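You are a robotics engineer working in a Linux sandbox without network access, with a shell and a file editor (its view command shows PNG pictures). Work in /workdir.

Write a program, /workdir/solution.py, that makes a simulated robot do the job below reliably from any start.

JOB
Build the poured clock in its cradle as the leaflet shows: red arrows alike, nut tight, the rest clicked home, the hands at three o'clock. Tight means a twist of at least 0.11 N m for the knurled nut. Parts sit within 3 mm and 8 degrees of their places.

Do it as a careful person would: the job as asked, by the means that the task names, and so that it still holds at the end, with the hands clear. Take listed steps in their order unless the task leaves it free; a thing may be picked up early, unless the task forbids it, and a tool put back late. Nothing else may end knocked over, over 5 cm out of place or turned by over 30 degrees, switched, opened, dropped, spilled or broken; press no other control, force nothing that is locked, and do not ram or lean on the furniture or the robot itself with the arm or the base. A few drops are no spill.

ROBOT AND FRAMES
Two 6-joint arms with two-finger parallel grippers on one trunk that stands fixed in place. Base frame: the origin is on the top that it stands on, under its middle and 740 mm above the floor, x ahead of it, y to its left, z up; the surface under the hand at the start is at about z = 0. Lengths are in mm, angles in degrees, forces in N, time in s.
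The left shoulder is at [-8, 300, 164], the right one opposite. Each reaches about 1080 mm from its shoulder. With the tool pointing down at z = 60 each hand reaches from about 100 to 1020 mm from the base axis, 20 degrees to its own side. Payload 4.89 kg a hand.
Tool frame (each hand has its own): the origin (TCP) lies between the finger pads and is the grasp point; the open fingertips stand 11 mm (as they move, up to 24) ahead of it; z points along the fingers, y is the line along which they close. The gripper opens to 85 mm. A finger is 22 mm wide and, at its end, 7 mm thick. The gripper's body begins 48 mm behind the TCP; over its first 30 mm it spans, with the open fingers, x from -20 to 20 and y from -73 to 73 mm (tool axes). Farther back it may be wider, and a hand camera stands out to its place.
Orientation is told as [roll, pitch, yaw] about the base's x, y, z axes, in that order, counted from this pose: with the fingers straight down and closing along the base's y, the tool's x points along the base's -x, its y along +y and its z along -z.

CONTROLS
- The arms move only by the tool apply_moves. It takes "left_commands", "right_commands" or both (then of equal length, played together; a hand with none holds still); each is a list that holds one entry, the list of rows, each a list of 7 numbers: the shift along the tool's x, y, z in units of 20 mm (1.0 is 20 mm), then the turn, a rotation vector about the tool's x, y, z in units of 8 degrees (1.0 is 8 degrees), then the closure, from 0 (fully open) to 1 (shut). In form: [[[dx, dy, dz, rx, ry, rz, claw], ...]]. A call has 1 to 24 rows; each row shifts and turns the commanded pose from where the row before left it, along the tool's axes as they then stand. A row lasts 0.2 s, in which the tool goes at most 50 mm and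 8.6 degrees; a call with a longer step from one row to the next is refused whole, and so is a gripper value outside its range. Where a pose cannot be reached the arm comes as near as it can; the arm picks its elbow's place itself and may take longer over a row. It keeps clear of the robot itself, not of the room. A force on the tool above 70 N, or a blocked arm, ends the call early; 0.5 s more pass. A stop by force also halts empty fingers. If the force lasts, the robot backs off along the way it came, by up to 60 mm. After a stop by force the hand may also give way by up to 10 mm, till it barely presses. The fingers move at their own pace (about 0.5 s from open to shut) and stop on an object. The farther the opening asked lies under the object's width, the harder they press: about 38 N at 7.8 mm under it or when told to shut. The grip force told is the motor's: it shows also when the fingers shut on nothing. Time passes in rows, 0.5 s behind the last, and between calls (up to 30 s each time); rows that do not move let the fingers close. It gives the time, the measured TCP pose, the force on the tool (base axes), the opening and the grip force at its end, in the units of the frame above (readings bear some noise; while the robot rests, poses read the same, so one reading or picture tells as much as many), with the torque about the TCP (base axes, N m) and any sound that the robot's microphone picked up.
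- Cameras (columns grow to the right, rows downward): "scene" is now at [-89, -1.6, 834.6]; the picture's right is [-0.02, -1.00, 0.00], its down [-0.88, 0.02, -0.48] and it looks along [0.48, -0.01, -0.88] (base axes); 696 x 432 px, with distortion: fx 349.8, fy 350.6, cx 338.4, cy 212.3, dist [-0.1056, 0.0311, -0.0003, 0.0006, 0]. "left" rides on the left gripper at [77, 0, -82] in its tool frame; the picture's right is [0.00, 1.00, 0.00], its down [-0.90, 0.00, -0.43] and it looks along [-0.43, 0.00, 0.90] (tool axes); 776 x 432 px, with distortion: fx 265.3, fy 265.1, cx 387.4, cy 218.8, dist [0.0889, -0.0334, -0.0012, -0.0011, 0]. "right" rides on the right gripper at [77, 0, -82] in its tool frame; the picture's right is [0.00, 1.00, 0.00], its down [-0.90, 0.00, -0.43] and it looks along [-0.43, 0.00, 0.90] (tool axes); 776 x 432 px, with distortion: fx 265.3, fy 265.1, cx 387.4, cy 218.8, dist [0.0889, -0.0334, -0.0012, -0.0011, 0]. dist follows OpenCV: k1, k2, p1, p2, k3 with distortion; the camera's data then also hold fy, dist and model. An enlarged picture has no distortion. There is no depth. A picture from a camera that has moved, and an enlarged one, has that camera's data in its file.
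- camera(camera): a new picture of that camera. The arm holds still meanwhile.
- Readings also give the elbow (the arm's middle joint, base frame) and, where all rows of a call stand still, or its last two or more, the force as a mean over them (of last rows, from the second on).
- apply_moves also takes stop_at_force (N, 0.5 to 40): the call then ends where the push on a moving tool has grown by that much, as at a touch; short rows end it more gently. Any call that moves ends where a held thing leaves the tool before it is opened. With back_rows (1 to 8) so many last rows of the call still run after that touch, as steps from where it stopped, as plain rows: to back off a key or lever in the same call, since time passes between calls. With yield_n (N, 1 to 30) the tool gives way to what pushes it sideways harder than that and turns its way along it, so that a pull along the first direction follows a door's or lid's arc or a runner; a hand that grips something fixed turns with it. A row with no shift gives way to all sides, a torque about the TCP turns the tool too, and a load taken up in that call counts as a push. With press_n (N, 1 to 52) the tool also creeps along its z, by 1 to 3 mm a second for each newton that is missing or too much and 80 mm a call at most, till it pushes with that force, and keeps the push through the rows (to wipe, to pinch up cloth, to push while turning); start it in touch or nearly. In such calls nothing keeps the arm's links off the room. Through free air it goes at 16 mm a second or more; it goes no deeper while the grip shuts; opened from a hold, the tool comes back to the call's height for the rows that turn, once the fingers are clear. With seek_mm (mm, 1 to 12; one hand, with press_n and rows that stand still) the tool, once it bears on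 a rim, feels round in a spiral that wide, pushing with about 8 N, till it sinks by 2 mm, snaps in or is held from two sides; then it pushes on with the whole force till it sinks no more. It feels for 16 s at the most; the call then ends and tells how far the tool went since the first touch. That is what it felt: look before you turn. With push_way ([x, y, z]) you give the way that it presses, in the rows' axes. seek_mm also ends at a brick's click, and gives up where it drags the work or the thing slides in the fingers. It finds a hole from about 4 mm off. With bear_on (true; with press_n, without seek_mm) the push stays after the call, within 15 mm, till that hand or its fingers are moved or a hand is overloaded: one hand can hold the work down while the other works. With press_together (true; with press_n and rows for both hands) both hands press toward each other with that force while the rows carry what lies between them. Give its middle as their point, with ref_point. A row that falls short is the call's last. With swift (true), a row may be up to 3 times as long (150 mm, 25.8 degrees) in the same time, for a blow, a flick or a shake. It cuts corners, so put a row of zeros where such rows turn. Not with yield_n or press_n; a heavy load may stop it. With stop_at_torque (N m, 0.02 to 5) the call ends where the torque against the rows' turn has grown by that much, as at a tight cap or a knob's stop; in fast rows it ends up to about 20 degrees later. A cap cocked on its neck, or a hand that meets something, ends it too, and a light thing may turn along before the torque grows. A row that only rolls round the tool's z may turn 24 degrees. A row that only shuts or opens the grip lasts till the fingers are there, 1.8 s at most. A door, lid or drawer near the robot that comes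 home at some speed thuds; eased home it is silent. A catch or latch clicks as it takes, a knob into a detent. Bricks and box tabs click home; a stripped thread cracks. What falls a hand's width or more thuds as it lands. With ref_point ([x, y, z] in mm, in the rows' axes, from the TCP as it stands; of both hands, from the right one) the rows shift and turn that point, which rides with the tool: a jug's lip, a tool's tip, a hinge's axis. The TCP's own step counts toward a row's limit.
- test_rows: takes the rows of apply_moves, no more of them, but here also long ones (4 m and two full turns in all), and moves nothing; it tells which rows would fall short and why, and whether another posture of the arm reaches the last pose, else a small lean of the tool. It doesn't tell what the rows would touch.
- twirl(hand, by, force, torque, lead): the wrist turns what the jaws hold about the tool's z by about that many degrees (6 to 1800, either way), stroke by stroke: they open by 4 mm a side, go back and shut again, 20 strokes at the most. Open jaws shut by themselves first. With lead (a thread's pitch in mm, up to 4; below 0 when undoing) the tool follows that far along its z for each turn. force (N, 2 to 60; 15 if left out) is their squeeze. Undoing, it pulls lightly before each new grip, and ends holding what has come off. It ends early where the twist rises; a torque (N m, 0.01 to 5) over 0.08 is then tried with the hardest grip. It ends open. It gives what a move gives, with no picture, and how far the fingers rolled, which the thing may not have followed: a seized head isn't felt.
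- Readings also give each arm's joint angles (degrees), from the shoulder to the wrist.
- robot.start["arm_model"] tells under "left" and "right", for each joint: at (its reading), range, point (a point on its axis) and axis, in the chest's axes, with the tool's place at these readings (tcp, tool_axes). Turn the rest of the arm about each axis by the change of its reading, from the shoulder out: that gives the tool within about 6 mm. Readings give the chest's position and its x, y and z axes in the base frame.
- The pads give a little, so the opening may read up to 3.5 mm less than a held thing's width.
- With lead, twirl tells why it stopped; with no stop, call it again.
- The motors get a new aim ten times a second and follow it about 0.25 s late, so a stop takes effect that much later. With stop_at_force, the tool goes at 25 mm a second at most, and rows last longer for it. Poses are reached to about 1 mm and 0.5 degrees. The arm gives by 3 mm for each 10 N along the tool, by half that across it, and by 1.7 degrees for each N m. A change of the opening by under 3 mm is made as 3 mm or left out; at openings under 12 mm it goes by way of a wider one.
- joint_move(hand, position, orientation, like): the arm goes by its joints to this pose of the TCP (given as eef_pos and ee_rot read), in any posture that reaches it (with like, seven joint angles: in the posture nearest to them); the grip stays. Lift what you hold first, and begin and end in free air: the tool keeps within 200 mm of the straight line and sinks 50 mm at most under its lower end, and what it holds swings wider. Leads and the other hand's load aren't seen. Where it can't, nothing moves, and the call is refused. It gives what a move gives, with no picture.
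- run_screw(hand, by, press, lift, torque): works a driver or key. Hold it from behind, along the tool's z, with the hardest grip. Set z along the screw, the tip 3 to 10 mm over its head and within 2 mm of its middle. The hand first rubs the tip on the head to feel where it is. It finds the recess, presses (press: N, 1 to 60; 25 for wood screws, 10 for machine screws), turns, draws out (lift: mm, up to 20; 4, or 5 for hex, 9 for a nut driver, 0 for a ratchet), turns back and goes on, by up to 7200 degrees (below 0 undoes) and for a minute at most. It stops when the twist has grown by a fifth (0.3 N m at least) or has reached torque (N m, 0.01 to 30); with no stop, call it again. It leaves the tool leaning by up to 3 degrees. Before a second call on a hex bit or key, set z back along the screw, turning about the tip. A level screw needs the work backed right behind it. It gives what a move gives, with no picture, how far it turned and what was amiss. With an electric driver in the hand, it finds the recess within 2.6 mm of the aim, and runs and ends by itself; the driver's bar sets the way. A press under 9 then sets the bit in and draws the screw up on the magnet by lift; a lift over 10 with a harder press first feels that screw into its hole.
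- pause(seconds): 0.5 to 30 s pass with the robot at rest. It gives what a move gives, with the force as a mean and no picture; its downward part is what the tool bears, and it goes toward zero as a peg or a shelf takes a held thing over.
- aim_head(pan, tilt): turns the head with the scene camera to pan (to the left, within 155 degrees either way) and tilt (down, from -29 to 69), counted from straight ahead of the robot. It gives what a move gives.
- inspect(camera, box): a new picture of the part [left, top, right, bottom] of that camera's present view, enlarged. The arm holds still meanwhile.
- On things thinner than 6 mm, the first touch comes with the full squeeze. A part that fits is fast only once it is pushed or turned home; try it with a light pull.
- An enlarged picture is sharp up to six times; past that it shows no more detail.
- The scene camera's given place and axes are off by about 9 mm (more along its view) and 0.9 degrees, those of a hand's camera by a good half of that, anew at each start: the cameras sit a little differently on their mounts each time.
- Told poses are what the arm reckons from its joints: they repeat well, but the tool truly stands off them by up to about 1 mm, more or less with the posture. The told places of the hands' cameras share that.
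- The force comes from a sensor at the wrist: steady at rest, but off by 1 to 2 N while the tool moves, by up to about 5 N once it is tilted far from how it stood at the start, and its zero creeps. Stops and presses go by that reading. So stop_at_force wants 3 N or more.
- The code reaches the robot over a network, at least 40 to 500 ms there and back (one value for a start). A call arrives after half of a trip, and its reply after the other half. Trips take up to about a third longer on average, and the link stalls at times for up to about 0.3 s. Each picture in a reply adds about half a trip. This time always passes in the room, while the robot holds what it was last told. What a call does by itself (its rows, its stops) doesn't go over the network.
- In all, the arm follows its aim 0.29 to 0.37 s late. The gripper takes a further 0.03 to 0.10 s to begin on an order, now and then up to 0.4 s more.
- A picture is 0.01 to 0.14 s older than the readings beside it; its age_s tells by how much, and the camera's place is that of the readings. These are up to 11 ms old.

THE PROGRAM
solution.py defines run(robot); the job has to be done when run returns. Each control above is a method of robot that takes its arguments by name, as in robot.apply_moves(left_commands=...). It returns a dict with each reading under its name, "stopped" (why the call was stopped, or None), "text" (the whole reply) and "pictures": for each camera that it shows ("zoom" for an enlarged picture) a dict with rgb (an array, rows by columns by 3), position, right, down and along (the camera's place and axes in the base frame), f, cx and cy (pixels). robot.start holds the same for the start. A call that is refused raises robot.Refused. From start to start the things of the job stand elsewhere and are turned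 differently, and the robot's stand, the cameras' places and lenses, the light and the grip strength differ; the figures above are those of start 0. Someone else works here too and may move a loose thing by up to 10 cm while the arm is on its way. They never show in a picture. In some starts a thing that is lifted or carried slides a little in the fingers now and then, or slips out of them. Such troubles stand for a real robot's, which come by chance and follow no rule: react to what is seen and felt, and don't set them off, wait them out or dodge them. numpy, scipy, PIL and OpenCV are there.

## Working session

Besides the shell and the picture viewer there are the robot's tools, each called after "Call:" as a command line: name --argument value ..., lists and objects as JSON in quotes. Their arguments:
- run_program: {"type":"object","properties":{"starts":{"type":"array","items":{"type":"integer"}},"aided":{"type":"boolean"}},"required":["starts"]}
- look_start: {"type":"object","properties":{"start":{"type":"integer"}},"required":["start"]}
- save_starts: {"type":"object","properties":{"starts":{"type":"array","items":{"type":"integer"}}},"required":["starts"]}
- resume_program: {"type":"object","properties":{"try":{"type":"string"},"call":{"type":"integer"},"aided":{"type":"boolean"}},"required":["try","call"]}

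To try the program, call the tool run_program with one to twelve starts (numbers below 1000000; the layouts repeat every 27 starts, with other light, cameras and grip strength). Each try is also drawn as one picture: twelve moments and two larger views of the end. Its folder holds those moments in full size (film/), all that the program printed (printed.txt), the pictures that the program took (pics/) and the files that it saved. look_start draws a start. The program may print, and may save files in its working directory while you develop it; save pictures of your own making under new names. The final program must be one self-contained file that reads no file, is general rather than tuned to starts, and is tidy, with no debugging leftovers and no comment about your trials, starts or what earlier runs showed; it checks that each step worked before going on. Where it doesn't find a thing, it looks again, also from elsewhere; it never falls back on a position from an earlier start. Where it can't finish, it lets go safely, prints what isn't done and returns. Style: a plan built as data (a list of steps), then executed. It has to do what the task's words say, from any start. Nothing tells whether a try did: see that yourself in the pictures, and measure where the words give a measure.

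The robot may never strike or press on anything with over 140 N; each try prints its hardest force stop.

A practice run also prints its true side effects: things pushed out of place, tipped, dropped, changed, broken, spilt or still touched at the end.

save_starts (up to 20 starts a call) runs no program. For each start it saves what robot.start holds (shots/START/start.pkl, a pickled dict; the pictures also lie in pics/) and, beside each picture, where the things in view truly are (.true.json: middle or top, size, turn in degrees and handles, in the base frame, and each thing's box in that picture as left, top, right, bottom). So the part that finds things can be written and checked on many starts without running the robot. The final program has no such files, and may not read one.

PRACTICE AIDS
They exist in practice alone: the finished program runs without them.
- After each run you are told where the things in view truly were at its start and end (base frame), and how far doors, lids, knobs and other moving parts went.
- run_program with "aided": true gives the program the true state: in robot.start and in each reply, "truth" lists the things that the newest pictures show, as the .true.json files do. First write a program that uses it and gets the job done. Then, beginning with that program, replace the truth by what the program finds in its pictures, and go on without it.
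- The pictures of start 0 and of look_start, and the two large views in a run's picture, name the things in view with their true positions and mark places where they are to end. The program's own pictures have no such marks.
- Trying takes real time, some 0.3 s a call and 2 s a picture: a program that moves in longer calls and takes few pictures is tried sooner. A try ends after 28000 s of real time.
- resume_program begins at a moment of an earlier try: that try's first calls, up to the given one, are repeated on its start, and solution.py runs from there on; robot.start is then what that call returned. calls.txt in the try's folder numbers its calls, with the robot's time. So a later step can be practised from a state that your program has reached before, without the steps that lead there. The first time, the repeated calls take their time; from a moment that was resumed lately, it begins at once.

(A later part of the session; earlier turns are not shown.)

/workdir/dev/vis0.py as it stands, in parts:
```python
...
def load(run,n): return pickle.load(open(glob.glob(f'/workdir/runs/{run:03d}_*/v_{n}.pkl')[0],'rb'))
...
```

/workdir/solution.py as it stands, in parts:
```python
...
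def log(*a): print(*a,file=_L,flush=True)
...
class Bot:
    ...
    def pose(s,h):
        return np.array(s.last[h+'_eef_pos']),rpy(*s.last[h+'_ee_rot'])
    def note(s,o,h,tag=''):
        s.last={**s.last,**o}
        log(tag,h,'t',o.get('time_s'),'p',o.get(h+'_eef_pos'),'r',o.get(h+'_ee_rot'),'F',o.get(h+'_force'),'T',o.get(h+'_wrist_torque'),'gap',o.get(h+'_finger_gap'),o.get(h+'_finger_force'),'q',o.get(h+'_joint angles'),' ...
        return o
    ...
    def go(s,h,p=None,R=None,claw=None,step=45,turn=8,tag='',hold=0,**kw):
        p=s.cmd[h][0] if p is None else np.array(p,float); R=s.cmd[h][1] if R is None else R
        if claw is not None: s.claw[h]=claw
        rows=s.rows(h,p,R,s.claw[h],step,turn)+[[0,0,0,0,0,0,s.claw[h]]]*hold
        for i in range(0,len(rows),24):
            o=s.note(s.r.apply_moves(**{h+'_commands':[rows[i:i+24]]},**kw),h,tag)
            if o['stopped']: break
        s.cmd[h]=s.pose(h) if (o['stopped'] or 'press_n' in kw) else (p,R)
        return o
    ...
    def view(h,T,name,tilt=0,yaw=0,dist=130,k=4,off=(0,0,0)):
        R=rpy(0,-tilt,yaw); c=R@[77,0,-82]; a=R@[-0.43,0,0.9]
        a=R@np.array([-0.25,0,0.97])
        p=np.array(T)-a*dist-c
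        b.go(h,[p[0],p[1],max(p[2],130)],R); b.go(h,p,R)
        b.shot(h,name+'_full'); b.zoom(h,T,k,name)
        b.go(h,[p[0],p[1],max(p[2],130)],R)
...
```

View /workdir/tmp/a.png

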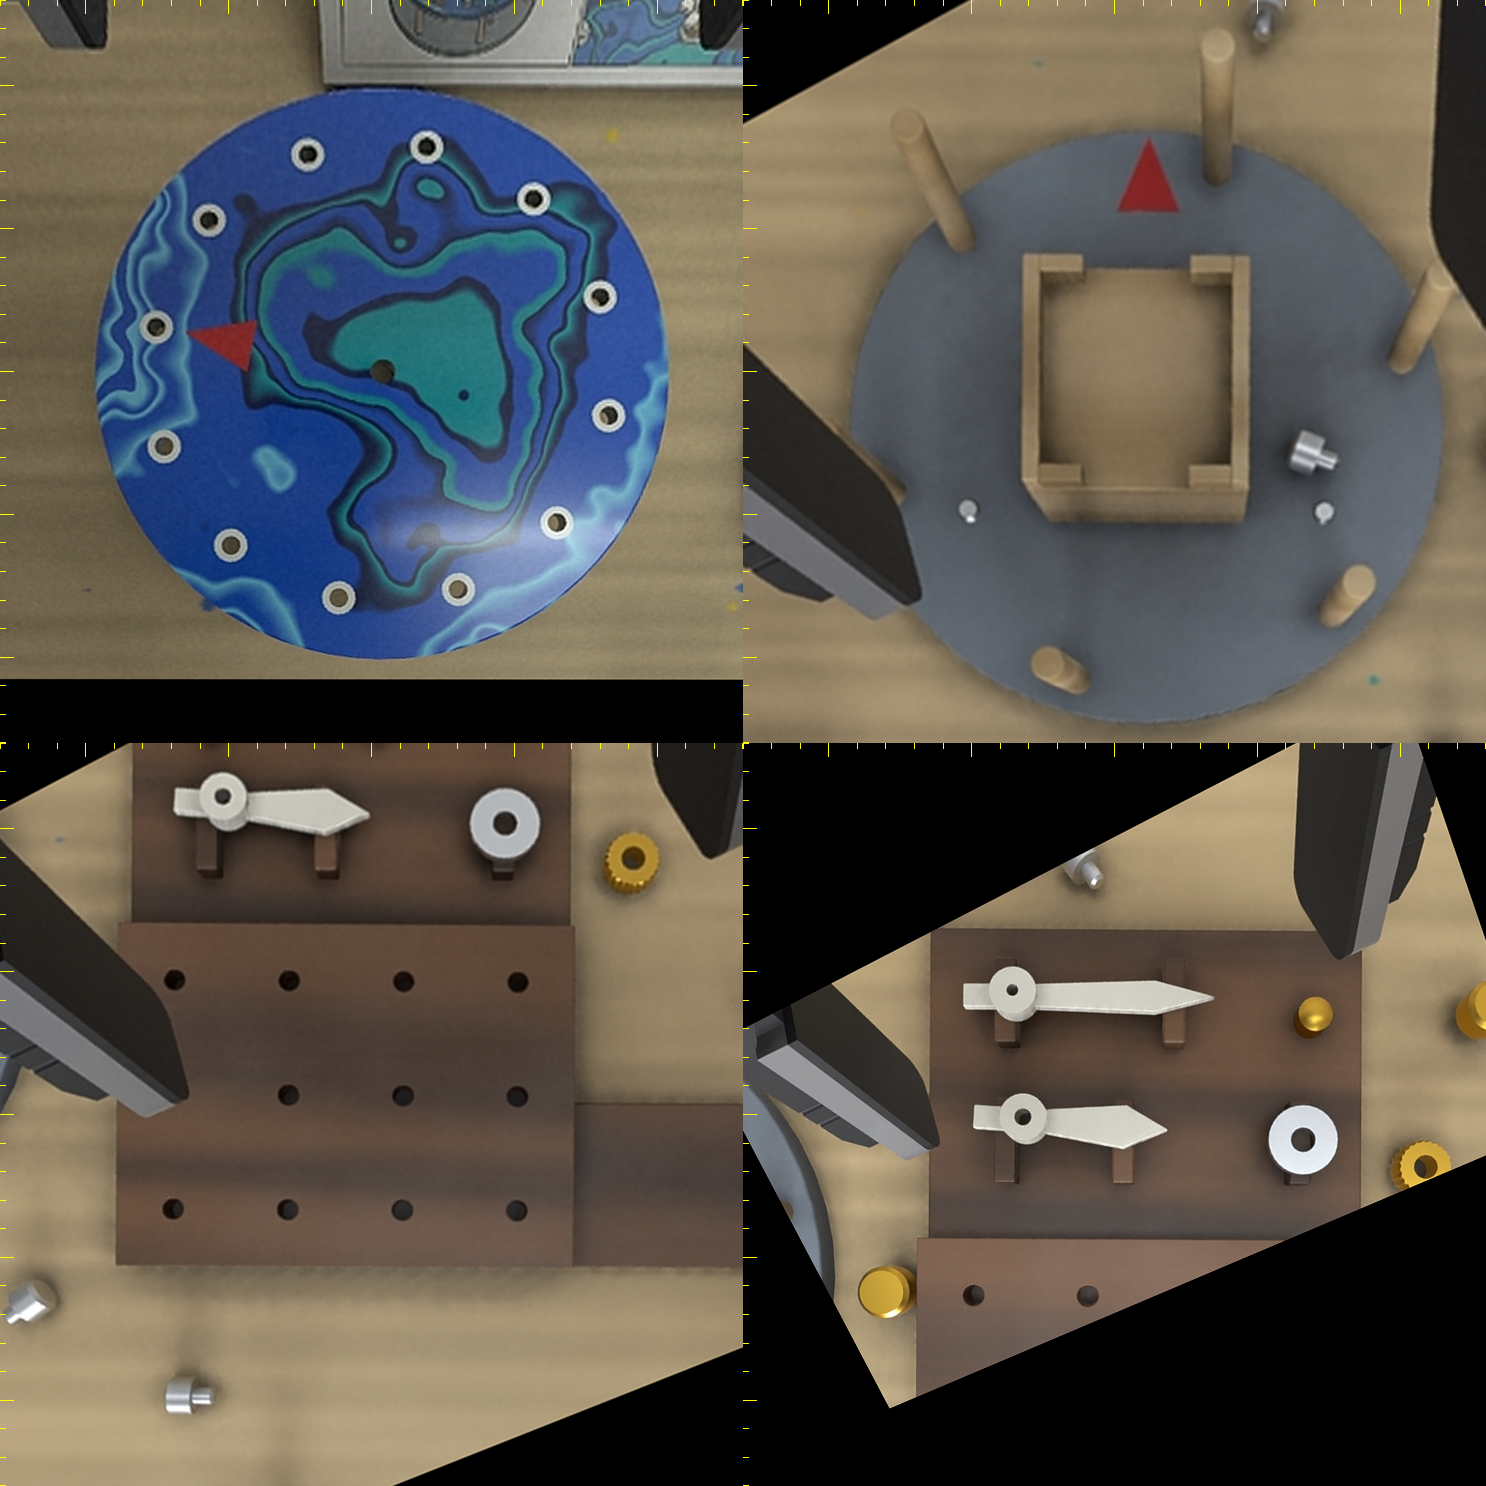

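```bash
cd /workdir
mkdir -p src; cat > src/00_head.py <<'EOF'
"""Builds the poured clock in its cradle with two arms and their hand cameras.

Lengths are in mm, angles in degrees, forces in N; positions are in the base frame unless told otherwise.
"""
from dataclasses import dataclass, field, replace
from functools import lru_cache
from itertools import product

import cv2
import numpy as np
from scipy.optimize import least_squares
from scipy.spatial.transform import Rotation

HANDS = ("left", "right")
OTHER = {"left": "right", "right": "left"}
SIDE = {"left": 1.0, "right": -1.0}
UP = np.array([0.0, 0.0, 1.0])


class Trouble(Exception):
    """Something did not work; the step may be tried again."""


EOF
cat > src/10_geom.py <<'EOF'
# ---------------------------------------------------------------- geometry

def vec(*values):
    return np.array(values, float)


def norm(v):
    return float(np.linalg.norm(v))


def unit(v):
    return np.asarray(v, float) / np.linalg.norm(v)


def at_height(p, z):
    return vec(p[0], p[1], z)


def apart(a, b):
    """Distance as seen from above."""
    return float(np.hypot(a[0] - b[0], a[1] - b[1]))


def heading(angle):
    return vec(np.cos(np.radians(angle)), np.sin(np.radians(angle)), 0.0)


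def bearing(v):
    return float(np.degrees(np.arctan2(v[1], v[0])))


def wrap(angle, period=360.0):
    return (angle + period / 2) % period - period / 2


def turn(axis, angle):
    return Rotation.from_rotvec(unit(axis) * np.radians(angle)).as_matrix()


def turn_between(a, b):
    """The rotation vector (degrees, in the axes of a) that takes frame a to frame b."""
    return Rotation.from_matrix(a.T @ b).as_rotvec(degrees=True)


def angle_about(axis, a, b):
    a, b = a - axis * (a @ axis), b - axis * (b @ axis)
    return float(np.degrees(np.arctan2(np.cross(a, b) @ axis, a @ b)))


def lean_of(axis):
    """Angle between a direction and straight up."""
    return float(np.degrees(np.arccos(np.clip(axis[2], -1, 1))))


def tool_down(yaw):
    """Tool axes with the fingers straight down and the hand camera looking towards yaw."""
    return turn(UP, yaw) @ np.diag([-1.0, 1.0, -1.0])


@dataclass
class Pose:
    p: np.ndarray
    R: np.ndarray

    def to_base(self, local):
        return np.asarray(local, float) @ self.R.T + self.p

    def to_local(self, points):
        return (np.asarray(points, float) - self.p) @ self.R

    def shifted(self, shift):
        return Pose(self.p + shift, self.R)

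    def turned(self, rotation, about):
        return Pose(about + rotation @ (self.p - about), rotation @ self.R)

    @property
    def yaw(self):
        return bearing(self.R[:, 0])


def flat_pose(centre, yaw):
    return Pose(np.asarray(centre, float), turn(UP, yaw))


def holding(local, point, axes):
    """The tool pose with these axes that puts a point of the tool on a point of the room."""
    return Pose(point - axes @ local, axes)


EOF
cat > src/20_arm.py <<'EOF'
# ---------------------------------------------------------------- arms

class Arm:
    """Kinematics of one arm, in the posture family that it starts in."""

    JOINTS = [0, 1, 3, 4, 5, 6]

    def __init__(self, model, chest):
        self.zero = np.array(model["at"])[self.JOINTS]
        self.range = np.array(model["range"])[self.JOINTS]
        self.points = chest.to_base(np.array(model["point"])[self.JOINTS])
        self.axes = np.array([unit(a) for a in np.array(model["axis"])[self.JOINTS] @ chest.R.T])
        self.tool = Pose(chest.to_base(model["tcp"]), chest.R @ np.array(model["tool_axes"]).T)
        self.base = self.points[0]
        a6, a7 = self.axes[4], self.axes[5]
        along = np.linalg.lstsq(np.stack([a6, -a7], 1), self.points[5] - self.points[4], rcond=None)[0][0]
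        self.wrist = self.points[4] + along * a6
        self.wrist_in_tool = self.tool.to_local(self.wrist)
        self.wrist_offset = along
        self.flip = np.sign(np.cross(self.axes[3], a7) @ a6)

    def solve(self, pose):
        """Joint angles for a tool pose, or None where it is out of reach."""
        a1, a2, a4, a5, a6, a7 = self.axes
        wrist = pose.to_base(self.wrist_in_tool)
        reach, offset = apart(wrist, self.base), (self.wrist - self.base) @ a2
        if reach < abs(offset) + 5:
            return None
        ahead = np.cross(a2, UP)
        now = np.arcsin(offset / reach) - np.arcsin(offset / apart(self.wrist, self.base))
        swing = bearing(wrist - self.base) - bearing(self.wrist - self.base) - np.degrees(now) * np.cross(ahead, a2)[2]
        undo = turn(UP, -swing)
        wrist = self.base + undo @ (wrist - self.base)
        spin = undo @ pose.R @ self.tool.R.T
        cross = np.cross(a5, spin @ a7)
        if norm(cross) < 0.15:
            return None
        new6 = self.flip * unit(cross)
        flat = lambda v: v - a2 * (v @ a2)
        upper, fore = flat(self.points[2] - self.points[1]), flat(self.points[4] - self.points[2])
        goal = flat(wrist - self.wrist_offset * new6 - self.points[1])
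        cosine = (goal @ goal - upper @ upper - fore @ fore) / (2 * norm(upper) * norm(fore))
        if abs(cosine) > 0.995:
            return None
        bend = np.degrees(np.arccos(cosine)) - angle_about(a4, upper, fore)
        lift = angle_about(a2, upper + turn(a4, bend) @ fore, goal)
        pitch = angle_about(a2, a6, new6)
        tip = angle_about(new6, turn(a2, pitch) @ a7, spin @ a7)
        roll = angle_about(spin @ a7, new6, spin @ a6)
        change = vec(swing * a1[2], lift, bend, (pitch - lift - bend) * (a5 @ a2), tip, roll)
        middle = self.range.mean(1)
        return middle + wrap(self.zero + change - middle)

    def room(self, pose):
        """Degrees left to the nearest joint limit; negative where the pose cannot be taken."""
        q = self.solve(pose)
        return -1.0 if q is None else float(np.minimum(q - self.range[:, 0], self.range[:, 1] - q).min())


EOF
python3 - <<'EOF'
import pickle,re
exec(open('/workdir/src/00_head.py').read()+open('/workdir/src/10_geom.py').read()+open('/workdir/src/20_arm.py').read())
st=pickle.load(open('/workdir/shots/0/start.pkl','rb'))
chest=Pose(np.array(st['chest position']),np.array(st['chest axes']).T)
A={h:Arm(st['arm_model'][h],chest) for h in HANDS}
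for h in HANDS: print(A[h].wrist_in_tool,A[h].wrist_offset,A[h].flip)
for l in open('/workdir/runs/005_start0/log.txt').readlines()[::7]:
    m=re.search(r'(left|right) t .* p (\[.*?\]) r (\[.*?\]) .* q (\[.*?\])',l)
    h=m[1];p,r,q=map(eval,m.groups()[1:])
    P=Pose(np.array(p),Rotation.from_euler('xyz',r,degrees=True).as_matrix()@tool_down(0))
    print(h,np.round(A[h].solve(P)-np.array(q)[Arm.JOINTS],1),q)
EOF
```

```text
[-5.68539938e-02 -7.25685052e-02 -2.41970056e+02] 100.02204977444178 -1.0
[ 9.68311396e-03 -1.69641041e-02 -2.41992179e+02] -99.98475441881567 -1.0
left [-0.1  0.  -0.   0.  -0.  -0. ] [-26.6, -21.7, 0.0, 109.7, 88.0, 89.8, -26.6]
right [ 0.1  0.  -0.1  0.  -0.   0. ] [20.5, 20.5, 0.0, 68.7, 47.7, 71.5, 20.2]
right [-0. -0. -0. -0. -0. -0.] [-14.4, -11.7, 0.0, 144.7, 132.7, 89.9, -70.2]
right [ 0.1  0.1 -0.  -0.   0.  -0. ] [-4.5, -21.5, 0.0, 144.1, 126.7, 94.1, -28.0]
right [-0.   0.  -0.1 -0.1  0.  -0. ] [19.5, 2.3, 0.0, 120.0, 103.9, 96.7, -1.8]
right [-0.  -0.   0.1  0.  -0.  -0.1] [11.3, -57.8, 0.0, 154.9, 123.9, 89.6, -13.2]
right [ 0.  -0.1  0.   0.1 -0.1  0. ] [-26.8, -20.2, 0.0, 127.1, 69.6, 80.0, -135.8]
right [ 0.1  0.   0.   0.1 -0.   0.1] [8.3, -13.4, 0.0, 125.7, 86.5, 60.8, -103.8]
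left [-0.1  0.   0.1 -0.  -0.  -0.1] [43.4, -26.3, 0.0, 136.6, 110.5, 89.9, -1.4]
left [-0.  -0.  -0.  -0.  -0.  -0.1] [0.4, -24.1, 0.0, 129.4, 105.4, 89.9, 0.4]
```

```bash
cd /workdir; df -h . | tail -1; cat > src/30_view.py <<'EOF'
# ---------------------------------------------------------------- pictures

@dataclass
class View:
    """A picture with its camera; the camera's axes are right, down and along."""

    rgb: np.ndarray
    camera: Pose
    focal: np.ndarray
    centre: np.ndarray
    dist: np.ndarray

    @classmethod
    def of(cls, picture):
        axes = Rotation.from_matrix(np.array([picture[k] for k in ("right", "down", "along")]).T).as_matrix()
        return cls(np.asarray(picture["rgb"]), Pose(np.array(picture["position"], float), axes),
                   vec(picture["f"], picture.get("fy", picture["f"])), vec(picture["cx"], picture["cy"]),
                   np.array(picture.get("dist", np.zeros(5)), float))

    def mounted(self, correction):
        return replace(self, camera=Pose(self.camera.to_base(correction.p), self.camera.R @ correction.R))

    def project(self, points):
        local = self.camera.to_local(points)
        depth = np.maximum(local[..., 2], 1e-3)
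        x, y = local[..., 0] / depth, local[..., 1] / depth
        if self.dist.any():
            k1, k2, p1, p2, k3 = self.dist
            r = np.minimum(x * x + y * y, 3.0)
            gain = 1 + r * (k1 + r * (k2 + r * k3))
            x, y = x * gain + 2 * p1 * x * y + p2 * (r + 2 * x * x), y * gain + p1 * (r + 2 * y * y) + 2 * p2 * x * y
        return np.stack([x, y], -1) * self.focal + self.centre

    def shows(self, points, margin=2):
        uv = self.project(points)
        return ((uv >= margin) & (uv <= vec(*self.rgb.shape[1::-1]) - 1 - margin)).all(-1)

    def on_level(self, point, z):
        """Where the line of sight through a point meets another height."""
        ray = point - self.camera.p
        return self.camera.p + ray * (z - self.camera.p[2]) / ray[..., 2:]

    def sample(self, points):
        uv = self.project(points).astype(np.float32)
        return cv2.remap(self.rgb, uv[..., 0], uv[..., 1], cv2.INTER_LINEAR, borderMode=cv2.BORDER_REPLICATE)


class Plan:
    """A picture redrawn on a plane: rows run along the frame's x, columns along its y."""

    def __init__(self, view, frame, half, step):
        self.frame, self.step = frame, step
        self.half = np.round(np.broadcast_to(half, 2) / step).astype(int)
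        rows, cols = np.mgrid[:2 * self.half[0] + 1, :2 * self.half[1] + 1]
        self.points = self.point(rows, cols)
        self.seen = view.shows(self.points)
        self.rgb = view.sample(self.points).astype(np.float32)

    def point(self, row, col):
        x, y = (row - self.half[0]) * self.step, (col - self.half[1]) * self.step
        return self.frame.to_base(np.stack([x, y, np.zeros_like(x)], -1))

    def pixel(self, points):
        return self.frame.to_local(points)[..., :2] / self.step + self.half


EOF
cat > src/40_rig.py <<'EOF'
# ---------------------------------------------------------------- moving and looking

class Rig:
    """The robot's controls in terms of base-frame poses."""

    def __init__(self, robot):
        self.robot = robot
        self.state = dict(robot.start)
        chest = Pose(np.array(self.state["chest position"]), np.array(self.state["chest axes"]).T)
        self.arms = {h: Arm(self.state["arm_model"][h], chest) for h in HANDS}
        self.aim = {h: self.pose(h) for h in HANDS}
        self.claw = {h: 1 - min(self.gap(h), FULL_GAP) / FULL_GAP for h in HANDS}
        self.lens = {name: View.of(picture) for name, picture in self.state["pictures"].items()}
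        self.mount = {h: Pose(self.pose(h).to_local(self.lens[h].camera.p), self.pose(h).R.T @ self.lens[h].camera.R)
                      for h in HANDS}
        self.correction = {name: Pose(np.zeros(3), np.eye(3)) for name in self.lens}

    def pose(self, hand):
        angles = Rotation.from_euler("xyz", self.state[hand + "_ee_rot"], degrees=True)
        return Pose(np.array(self.state[hand + "_eef_pos"], float), angles.as_matrix() @ tool_down(0))

    def gap(self, hand):
        return self.state[hand + "_finger_gap"]

    def force(self, hand):
        return np.array(self.state.get(hand + "_mean force", self.state[hand + "_force"]), float)

    def call(self, control, **arguments):
        reply = getattr(self.robot, control)(**arguments)
        if "time_s" in reply:
            self.state = reply
        return reply

    def row(self, hand, start, end):
        shift, spin = start.to_local(end.p) / 20, turn_between(start.R, end.R) / 8
        return [float(x) for x in (*shift, *spin, self.claw[hand])]

    def play(self, paths, rest=0, **options):
        """Runs one row to each pose of the paths; tells why it ended early, or None."""
        count = max(len(path) for path in paths.values()) + rest
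        paths = {h: [self.aim[h]] + path + [(path or [self.aim[h]])[-1]] * (count - len(path)) for h, path in paths.items()}
        for first in range(0, count, 24):
            last = min(first + 24, count)
            rows = {h + "_commands": [[self.row(h, *path[i:i + 2]) for i in range(first, last)]]
                    for h, path in paths.items()}
            stopped = self.call("apply_moves", **rows, **options)["stopped"]
            for hand, path in paths.items():
                self.aim[hand] = path[last]
                now = self.pose(hand)
                if stopped or "press_n" in options:
                    self.aim[hand] = now
                elif norm(now.p - path[last].p) > 12 or norm(turn_between(now.R, path[last].R)) > 4:
                    self.aim[hand], stopped = now, "fell short"
            if stopped:
                return stopped
        return None

    @staticmethod
    def line(start, end, step=45.0, spin=8.0):
        change = turn_between(start.R, end.R)
        count = int(max(1, np.ceil(norm(end.p - start.p) / step), np.ceil(norm(change) / spin)))
        return [Pose(start.p + (end.p - start.p) * t, start.R @ Rotation.from_rotvec(change * t, degrees=True).as_matrix())
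                for t in np.arange(1, count + 1) / count]

    def move(self, hand, pose, step=45.0, rest=0, **options):
        return self.play({hand: self.line(self.aim[hand], pose, step)}, rest, **options)

    def set_gap(self, hand, gap):
        self.claw[hand] = float(np.clip(1 - gap / FULL_GAP, 0, 1))

    def grip(self, hand, gap):
        self.set_gap(hand, gap)
        self.play({hand: [self.aim[hand]]})
        return self.gap(hand)

    def camera_at(self, hand, pose):
        mount = self.mount[hand]
        return replace(self.lens[hand], camera=Pose(pose.to_base(mount.p), pose.R @ mount.R))

    def look(self, camera, point=None, zoom=1.0):
        """A picture of that camera, enlarged round a point."""
        lens = self.lens[camera]
        if camera in HANDS:
            lens = self.camera_at(camera, self.pose(camera)).mounted(self.correction[camera])
        size = vec(*lens.rgb.shape[1::-1])
        half = size / zoom / 2
        middle = size / 2 if point is None else np.clip(lens.project(point), half, size - half)
        reply = self.call("inspect", camera=camera, box=[float(x) for x in (*(middle - half), *(middle + half))])
        return View.of(reply["pictures"]["zoom"]).mounted(self.correction[camera])


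EOF
cat > src/05_const.py <<'EOF'
FULL_GAP = 85.2


EOF
cat > dev/proxy.py <<'EOF'
import pickle as _pk, time as _time, traceback as _tb
_L=open('log.txt','w')
def log(*a): print(*a,file=_L,flush=True)
def _r(x): return '['+' '.join(f'{v:.1f}' for v in x)+']'
class Proxy:
    def __init__(s,robot):
        s._r=robot; s.Refused=robot.Refused; s.start=robot.start; s.n=0; s._f=open('calls.pkl','wb'); s.truth=robot.start.get('truth'); s.t0=_time.time()
        _pk.dump(robot.start,s._f)
    def __getattr__(s,name):
        def f(**kw):
            s.n+=1
            try: o=getattr(s._r,name)(**kw)
            except s.Refused as e:
                log(s.n,name,'REFUSED',e); _pk.dump((s.n,name,kw,('refused',str(e))),s._f); s._f.flush(); raise
            lite=dict(o); lite['pictures']={k:{a:b for a,b in p.items() if a!='rgb'} for k,p in o.get('pictures',{}).items()}
            _pk.dump((s.n,name,kw,lite),s._f); s._f.flush()
            if o.get('truth'): s.truth=o['truth']
            hands=[h for h in ('left','right') if h+'_commands' in kw or kw.get('hand')==h] or (['left','right'] if name=='pause' else [])
            opt={k:v for k,v in kw.items() if not k.endswith('_commands') and k!='box'}
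            t=f"{s.n} {name[:5]} t={o.get('time_s','')} {opt or ''}"
            if 'time_s' in o:
                for h in hands:
                    t+=f" {h[0].upper()}{len(kw[h+'_commands'][0]) if h+'_commands' in kw else ''} p{_r(o[h+'_eef_pos'])} r{_r(o[h+'_ee_rot'])} F{_r(o.get(h+'_mean force',o[h+'_force']))} g{o[h+'_finger_gap']}/{o[h+'_finger_force']:.0f}"
            known=('time_s','left_','right_','chest ','head pan','right joints allow','left joints allow','truth')
            extra=[l for l in o['text'].split('\n') if not l.startswith(known)] if name not in('inspect','camera') else []
            log(t,'|'.join(extra)[:400])
            return o
        return f
_run=run
def run(robot):
    p=Proxy(robot)
    try: _run(p)
    except Exception: log(_tb.format_exc()); print(_tb.format_exc()[-900:])
    print('real',round(_time.time()-p.t0),'s')
EOF
cat > dev/build.sh <<'EOF'
#!/bin/bash
# build.sh [experiment.py] : dev build with logging proxy ; build.sh final : clean build
cd /workdir
if [ "$1" = final ]; then cat src/*.py > solution.py; else cat src/*.py $1 dev/proxy.py > solution.py; fi
python3 -m py_compile solution.py
EOF
chmod +x dev/build.sh
cat > dev/e3.py <<'EOF'
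def run(robot):
    rig=Rig(robot)
    # deadband study + reachability map
    h='right'
    P=Pose(vec(380,-200,200),tool_down(0))
    rig.move(h,P,rest=3)
    rng=np.random.default_rng(0)
    for i in range(10):
        T=P.shifted(vec(*rng.uniform(-20,20,3)))
        rig.move(h,T); e0=rig.pose(h).p-T.p
        rig.play({h:[]},rest=1); e1=rig.pose(h).p-T.p
        rig.play({h:[]},rest=4); e2=rig.pose(h).p-T.p
        rig.move(h,rig.aim[h].shifted(-e2),rest=1); e3=rig.pose(h).p-T.p
        rig.move(h,rig.aim[h].shifted(-e3),rest=1); e4=rig.pose(h).p-T.p
        log('ERR',*[np.round(e,1) for e in (e0,e1,e2,e3,e4)])
    # touching the table
    for gap in (0,20):
      for f in (3,8):
        rig.move(h,Pose(vec(200,-30,32),tool_down(0))); rig.grip(h,gap)
        s=rig.move(h,Pose(vec(200,-30,15),tool_down(0)),step=2,stop_at_force=f)
        rig.play({h:[]},rest=3)
        rig.move(h,rig.aim[h].shifted(vec(0,0,10)),rest=3)
    rig.grip(h,0)
    rig.move(h,Pose(vec(200,-30,27),tool_down(0)))
    rig.play({h:[]},rest=5,press_n=20)
    rig.play({h:[]},rest=3)
    rig.move(h,rig.aim[h].shifted(vec(0,0,10)),rest=3)
    for z in (27,25,24,23,22,21,20):
        rig.move(h,Pose(vec(200,-30,z),tool_down(0)),rest=3)
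    rig.move(h,Pose(vec(200,-30,200),tool_down(0)))
    rig.move(h,Pose(vec(400,-200,200),tool_down(90)))
    rig.move(h,Pose(vec(400,-500,300),tool_down(0)),step=100,swift=True)
EOF
dev/build.sh dev/e3.py
```

```text
/dev/vda        252G  1.6G   80G   2% /
```

Call:
run_program --starts '[0,1]'

```text
start 0: the program ran to its end; ended at 116 s after 86 calls; force stops 1, the hardest at 70 N; side effects: none; picture: runs/006_start0/film.png
truly, at the start (base frame, mm): clock movement middle [157.0, 144.0, 28.0], turned -74.0 degrees; poured clock face middle [344.0, 283.0, 65.0], turned -11.0 degrees; dial washer middle [360.0, -265.0, 14.0], turned -90.0 degrees; knurled nut middle [352.0, -312.0, 4.0], turned -61.0 degrees; large hour marker middle [408.0, -332.0, 8.0], turned -133.0 degrees; large hour marker middle [106.0, 6.0, 8.0], turned 92.0 degrees; large hour marker middle [109.0, -186.0, 8.0], turned -10.0 degrees; large hour marker middle [306.0, -119.0, 8.0], turned 106.0 degrees; small hour marker middle [52.0, -119.0, 7.0], turned -35.0 degrees; small hour marker middle [297.0, -48.0, 16.0], turned -110.0 degrees; small hour marker middle [158.0, -154.0, 7.0], turned -91.0 degrees; small hour marker middle [191.0, -95.0, 7.0], turned 126.0 degrees; small hour marker middle [362.0, -397.0, 7.0], turned 146.0 degrees; small hour marker middle [461.0, -187.0, 7.0], turned -142.0 degrees; small hour marker middle [457.0, -31.0, 7.0], turned 172.0 degrees; small hour marker middle [306.0, -367.0, 7.0], turned 0.0 degrees
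truly, at the end (base frame, mm): clock movement middle [157.0, 144.0, 28.0], turned -74.0 degrees; poured clock face middle [344.0, 283.0, 65.0], turned -11.0 degrees; dial washer middle [360.0, -265.0, 14.0], turned -90.0 degrees; knurled nut middle [352.0, -312.0, 4.0], turned -61.0 degrees; large hour marker middle [408.0, -332.0, 8.0], turned -133.0 degrees; large hour marker middle [106.0, 6.0, 8.0], turned 92.0 degrees; large hour marker middle [109.0, -186.0, 8.0], turned -10.0 degrees; large hour marker middle [306.0, -119.0, 8.0], turned 106.0 degrees; small hour marker middle [52.0, -119.0, 7.0], turned -35.0 degrees; small hour marker middle [297.0, -48.0, 16.0], turned -110.0 degrees; small hour marker middle [158.0, -154.0, 7.0], turned -91.0 degrees; small hour marker middle [191.0, -95.0, 7.0], turned 126.0 degrees; small hour marker middle [362.0, -397.0, 7.0], turned 146.0 degrees; small hour marker middle [461.0, -187.0, 7.0], turned -142.0 degrees; small hour marker middle [457.0, -31.0, 7.0], turned 172.0 degrees; small hour marker middle [306.0, -367.0, 7.0], turned 0.0 degrees
real 73 s

start 1: the program ran to its end; ended at 121 s after 86 calls; force stops 0; side effects: none; picture: runs/006_start1/film.png
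truly, at the start (base frame, mm): clock movement middle [214.0, 264.0, 28.0], turned 114.0 degrees; poured clock face middle [425.0, 372.0, 65.0], turned -40.0 degrees; dial washer middle [410.0, -165.0, 14.0], turned -90.0 degrees; knurled nut middle [188.0, -199.0, 4.0], turned 172.0 degrees; large hour marker middle [168.0, 73.0, 8.0], turned 171.0 degrees; large hour marker middle [513.0, -130.0, 8.0], turned 60.0 degrees; large hour marker middle [429.0, -342.0, 8.0], turned 143.0 degrees; large hour marker middle [241.0, -161.0, 9.0], turned -90.0 degrees; small hour marker middle [501.0, 22.0, 7.0], turned -179.0 degrees; small hour marker middle [139.0, -191.0, 7.0], turned -60.0 degrees; small hour marker middle [330.0, 3.0, 7.0], turned 150.0 degrees; small hour marker middle [438.0, -230.0, 7.0], turned 38.0 degrees; small hour marker middle [327.0, -199.0, 6.0], turned 47.0 degrees; small hour marker middle [409.0, 127.0, 16.0], turned 93.0 degrees; small hour marker middle [362.0, 168.0, 16.0], turned -138.0 degrees; short hour hand middle [410.0, -80.0, 15.0], turned -90.0 degrees
truly, at the end (base frame, mm): clock movement middle [214.0, 264.0, 28.0], turned 114.0 degrees; poured clock face middle [425.0, 372.0, 65.0], turned -40.0 degrees; dial washer middle [410.0, -165.0, 14.0], turned -90.0 degrees; knurled nut middle [188.0, -199.0, 4.0], turned 172.0 degrees; large hour marker middle [168.0, 73.0, 8.0], turned 171.0 degrees; large hour marker middle [513.0, -130.0, 8.0], turned 60.0 degrees; large hour marker middle [429.0, -342.0, 8.0], turned 143.0 degrees; large hour marker middle [241.0, -161.0, 9.0], turned -90.0 degrees; small hour marker middle [218.0, 137.0, 7.0], turned 2.0 degrees; small hour marker middle [501.0, 22.0, 7.0], turned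 -179.0 degrees; small hour marker middle [139.0, -191.0, 7.0], turned -60.0 degrees; small hour marker middle [330.0, 3.0, 7.0], turned 150.0 degrees; small hour marker middle [438.0, -230.0, 7.0], turned 38.0 degrees; small hour marker middle [327.0, -199.0, 6.0], turned 47.0 degrees; small hour marker middle [409.0, 127.0, 16.0], turned 93.0 degrees; small hour marker middle [362.0, 168.0, 16.0], turned -138.0 degrees
real 71 s
```

```bash
cd /workdir; d=$(ls -d runs/* | tail -2|head -1); grep ERR $d/log.txt; grep -v ERR $d/log.txt | tail -n +52 | cut -c1-330
```

```text
ERR [ 0.3 -0.2  0.4] [ 0.3 -0.2  0.4] [ 0.3 -0.2  0.4] [ 0.3 -0.1 -0.6] [-0.6  0.   0.3]
ERR [-0.2 -0.4 -0. ] [ 0.  -0.4 -0. ] [ 0.  -0.4 -0. ] [ 0.  -0.4 -0. ] [ 0.1  0.9 -0. ]
ERR [ 0.  -0.7 -0.2] [-0.1 -0.8 -0.1] [-0.1 -0.8 -0.2] [-0.2  0.  -0.1] [-0.3  0.  -0.1]
ERR [ 0.1 -0.5 -0.2] [-0.  -0.6 -0.1] [-0.  -0.6 -0.1] [-0.   0.6 -0.1] [ 0.3 -0.4 -0.2]
ERR [-0.2  0.2 -0.4] [-0.4 -0.1 -0.5] [-0.4 -0.1 -0.5] [ 0.6 -0.2  0.3] [ 0.6 -0.1  0.3]
ERR [ 0.2 -1.  -0.5] [-0.2 -0.8 -0.2] [-0.2 -0.8 -0.3] [-0.   0.2 -0.2] [-0.   0.2 -0.2]
ERR [-0.1 -0.4 -0.3] [-0.2 -0.3 -0.2] [-0.1 -0.3 -0.2] [-0.2 -0.3 -0.2] [ 0.9 -0.3  0.3]
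ERR [ 0.  -0.6 -0.2] [ 0.3 -0.6 -0.5] [ 0.3 -0.6 -0.5] [0.  0.4 0. ] [0.  0.3 0. ]
ERR [ 0.3 -0.9  0. ] [-0.1 -0.7 -0.2] [-0.1 -0.7 -0.2] [-0.   0.4 -0.4] [-0.1 -0.5  0.7]
ERR [-0.   0.1 -0.4] [-0.  -0.1 -0.4] [-0.  -0.  -0.4] [-0.  -0.  -0.4] [-0.2 -0.2  0.5]
52 apply t=64.3  R7 p[199.5 -31.4 31.0] r[-0.2 -0.2 0.1] F[0.2 0.5 0.7] g85.2/0 
53 apply t=65.9  R1 p[199.6 -31.3 30.9] r[0.0 -0.1 0.1] F[-0.1 0.7 1.4] g0.0/30 
54 apply t=67.7 {'stop_at_force': 3} R9 p[199.7 -31.3 24.2] r[0.0 -0.1 0.1] F[0.2 0.4 0.9] g0.0/31 stopped in row 6 (right hand): the force on the tool changed by as much as was asked; the commanded pose now lies on the row's line, as far along as the tool got
55 apply t=69.1  R3 p[199.7 -31.3 24.2] r[0.0 -0.1 0.1] F[-0.4 -0.0 0.5] g0.0/30 
56 apply t=70.7  R4 p[199.7 -31.5 34.0] r[0.0 -0.1 0.1] F[-0.3 -0.1 0.1] g0.0/31 
57 apply t=71.7  R1 p[201.0 -29.4 31.9] r[0.0 -0.1 0.1] F[-0.1 0.1 0.1] g0.0/31 
58 apply t=72.6  R1 p[200.9 -29.5 31.8] r[0.0 -0.1 0.1] F[-0.1 0.2 0.0] g0.0/30 
59 apply t=74.8 {'stop_at_force': 8} R9 p[200.4 -29.6 24.2] r[-0.1 -0.1 0.1] F[-0.2 0.0 1.2] g0.0/30 stopped in row 8 (right hand): the force on the tool changed by as much as was asked; the commanded pose now lies on the row's line, as far along as the tool got
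60 apply t=76.1  R3 p[200.3 -29.6 24.2] r[0.0 -0.1 0.1] F[-0.3 0.1 0.6] g0.0/30 
61 apply t=77.7  R4 p[200.3 -29.8 34.2] r[0.0 -0.1 0.1] F[-0.2 0.1 -0.1] g0.0/30 
62 apply t=78.7  R1 p[200.3 -29.4 32.1] r[0.0 -0.1 0.1] F[0.0 0.5 -0.2] g0.0/31 
63 apply t=79.9  R1 p[199.2 -30.2 31.6] r[-0.1 0.6 -0.3] F[-2.4 -0.8 0.6] g19.7/0 
64 apply t=81.0 {'stop_at_force': 3} R9 p[198.8 -30.6 30.3] r[-0.1 0.6 -0.3] F[-2.8 0.4 -0.7] g19.9/0 stopped in row 3 (right hand): the force on the tool changed by as much as was asked; the commanded pose now lies on the row's line, as far along as the tool got
65 apply t=82.4  R3 p[198.8 -30.6 30.4] r[-0.1 0.6 -0.3] F[-2.8 0.4 -0.7] g19.9/0 
66 apply t=84.0  R4 p[200.0 -30.0 41.0] r[0.0 0.4 -0.4] F[-0.3 0.2 -0.1] g19.9/0 
67 apply t=85.0  R1 p[201.1 -29.7 33.3] r[0.0 -0.1 0.1] F[-1.1 0.1 3.0] g19.9/0 
68 apply t=86.0  R1 p[201.1 -29.8 33.3] r[0.0 -0.1 0.1] F[-0.8 0.1 2.8] g19.9/1 
69 apply t=87.3 {'stop_at_force': 8} R9 p[200.9 -28.9 33.2] r[0.2 -0.2 0.1] F[-0.2 0.2 0.3] g19.9/0 stopped in row 4 (right hand): the force on the tool changed by as much as was asked; the commanded pose now lies on the row's line, as far along as the tool got
70 apply t=88.7  R3 p[200.9 -28.9 33.2] r[0.2 -0.2 0.1] F[-0.1 0.2 0.8] g19.9/0 
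71 apply t=90.3  R4 p[200.8 -29.3 43.2] r[0.1 -0.2 0.1] F[-0.2 0.2 -0.4] g19.9/0 
72 apply t=91.5  R1 p[200.8 -29.3 43.2] r[0.1 -0.2 0.1] F[-0.1 0.3 -0.5] g0.0/30 
73 apply t=92.5  R1 p[200.1 -30.8 27.3] r[0.1 -0.2 0.1] F[-0.4 0.4 0.1] g0.0/30 
74 apply t=94.2 {'press_n': 20} R5 p[199.8 -30.6 24.3] r[0.1 -0.1 0.1] F[-2.9 -3.8 17.1] g0.0/30 
75 apply t=95.6  R3 p[199.8 -30.6 24.3] r[0.1 -0.1 0.1] F[-3.1 -4.1 18.5] g0.0/30 
76 apply t=97.2  R4 p[199.8 -30.7 27.6] r[0.1 -0.2 0.1] F[-0.2 0.2 0.1] g0.0/30 
77 apply t=98.3  R4 p[200.1 -30.5 24.3] r[0.1 -0.2 0.1] F[-2.7 -2.7 12.8] g0.0/30 stops so far: 1, the hardest at 70 N|stopped in row 3 (right hand): the force on the tool passed its limit at 70 N (the readings are from after the stop); the commanded pose is now the measured one
78 apply t=99.8  R4 p[200.3 -30.7 25.1] r[0.1 -0.2 0.1] F[0.0 0.2 -0.2] g0.0/30 stops so far: 1, the hardest at 70 N
79 apply t=101.4  R4 p[200.5 -30.7 24.3] r[0.1 -0.2 0.1] F[-0.0 0.2 -0.0] g0.0/30 stops so far: 1, the hardest at 70 N
80 apply t=103.0  R4 p[200.5 -30.6 24.3] r[0.1 -0.2 0.1] F[-0.3 -0.4 2.7] g0.0/31 stops so far: 1, the hardest at 70 N
81 apply t=104.6  R4 p[200.5 -30.6 24.3] r[0.1 -0.1 0.1] F[-0.6 -1.1 5.6] g0.0/30 stops so far: 1, the hardest at 70 N
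82 apply t=106.2  R4 p[200.5 -30.6 24.3] r[0.1 -0.1 0.1] F[-1.0 -1.8 8.6] g0.0/30 stops so far: 1, the hardest at 70 N
83 apply t=107.8  R4 p[200.5 -30.6 24.2] r[0.1 -0.1 0.1] F[-1.5 -2.5 11.6] g0.0/31 stops so far: 1, the hardest at 70 N
84 apply t=109.3  R4 p[200.2 -30.5 199.7] r[0.1 -0.1 0.1] F[-0.2 0.3 -0.1] g0.0/30 stops so far: 1, the hardest at 70 N
85 apply t=112.5  R12 p[400.7 -200.1 199.7] r[0.1 0.0 89.8] F[-0.6 0.2 0.3] g0.0/30 stops so far: 1, the hardest at 70 N
86 apply t=115.7 {'swift': True} R12 p[400.6 -500.5 299.3] r[0.1 -0.1 0.1] F[0.2 0.2 0.1] g0.0/30 stops so far: 1, the hardest at 70 N
```

```bash
cd /workdir
cat > dev/e4.py <<'EOF'
def run(robot):
    rig=Rig(robot)
    h='right'
    P=Pose(vec(460,-420,200),tool_down(0))
    rig.move(h,P,rest=3)
    base=rig.arms[h].base
    a=0
    def go(a,rest=0):
        T=P.turned(turn(UP,a),base); rig.move(h,T,rest=rest)
        return bearing(rig.pose(h).p-base)
    seq=list(np.arange(1,11)*0.04)+list(0.4-np.arange(1,15)*0.04)+[1,0,1,0,-1,0,-0.5,0,0.5,0,0.3,0,5,0,-5,0,0.23,0.51,0.77,0.29]
    out=[]
    for a in seq: out.append(f'{a:.2f}:{go(a)-a:+.3f}')
    log('J1',' '.join(out))
EOF
dev/build.sh dev/e4.py
```

```text
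(no output)
```

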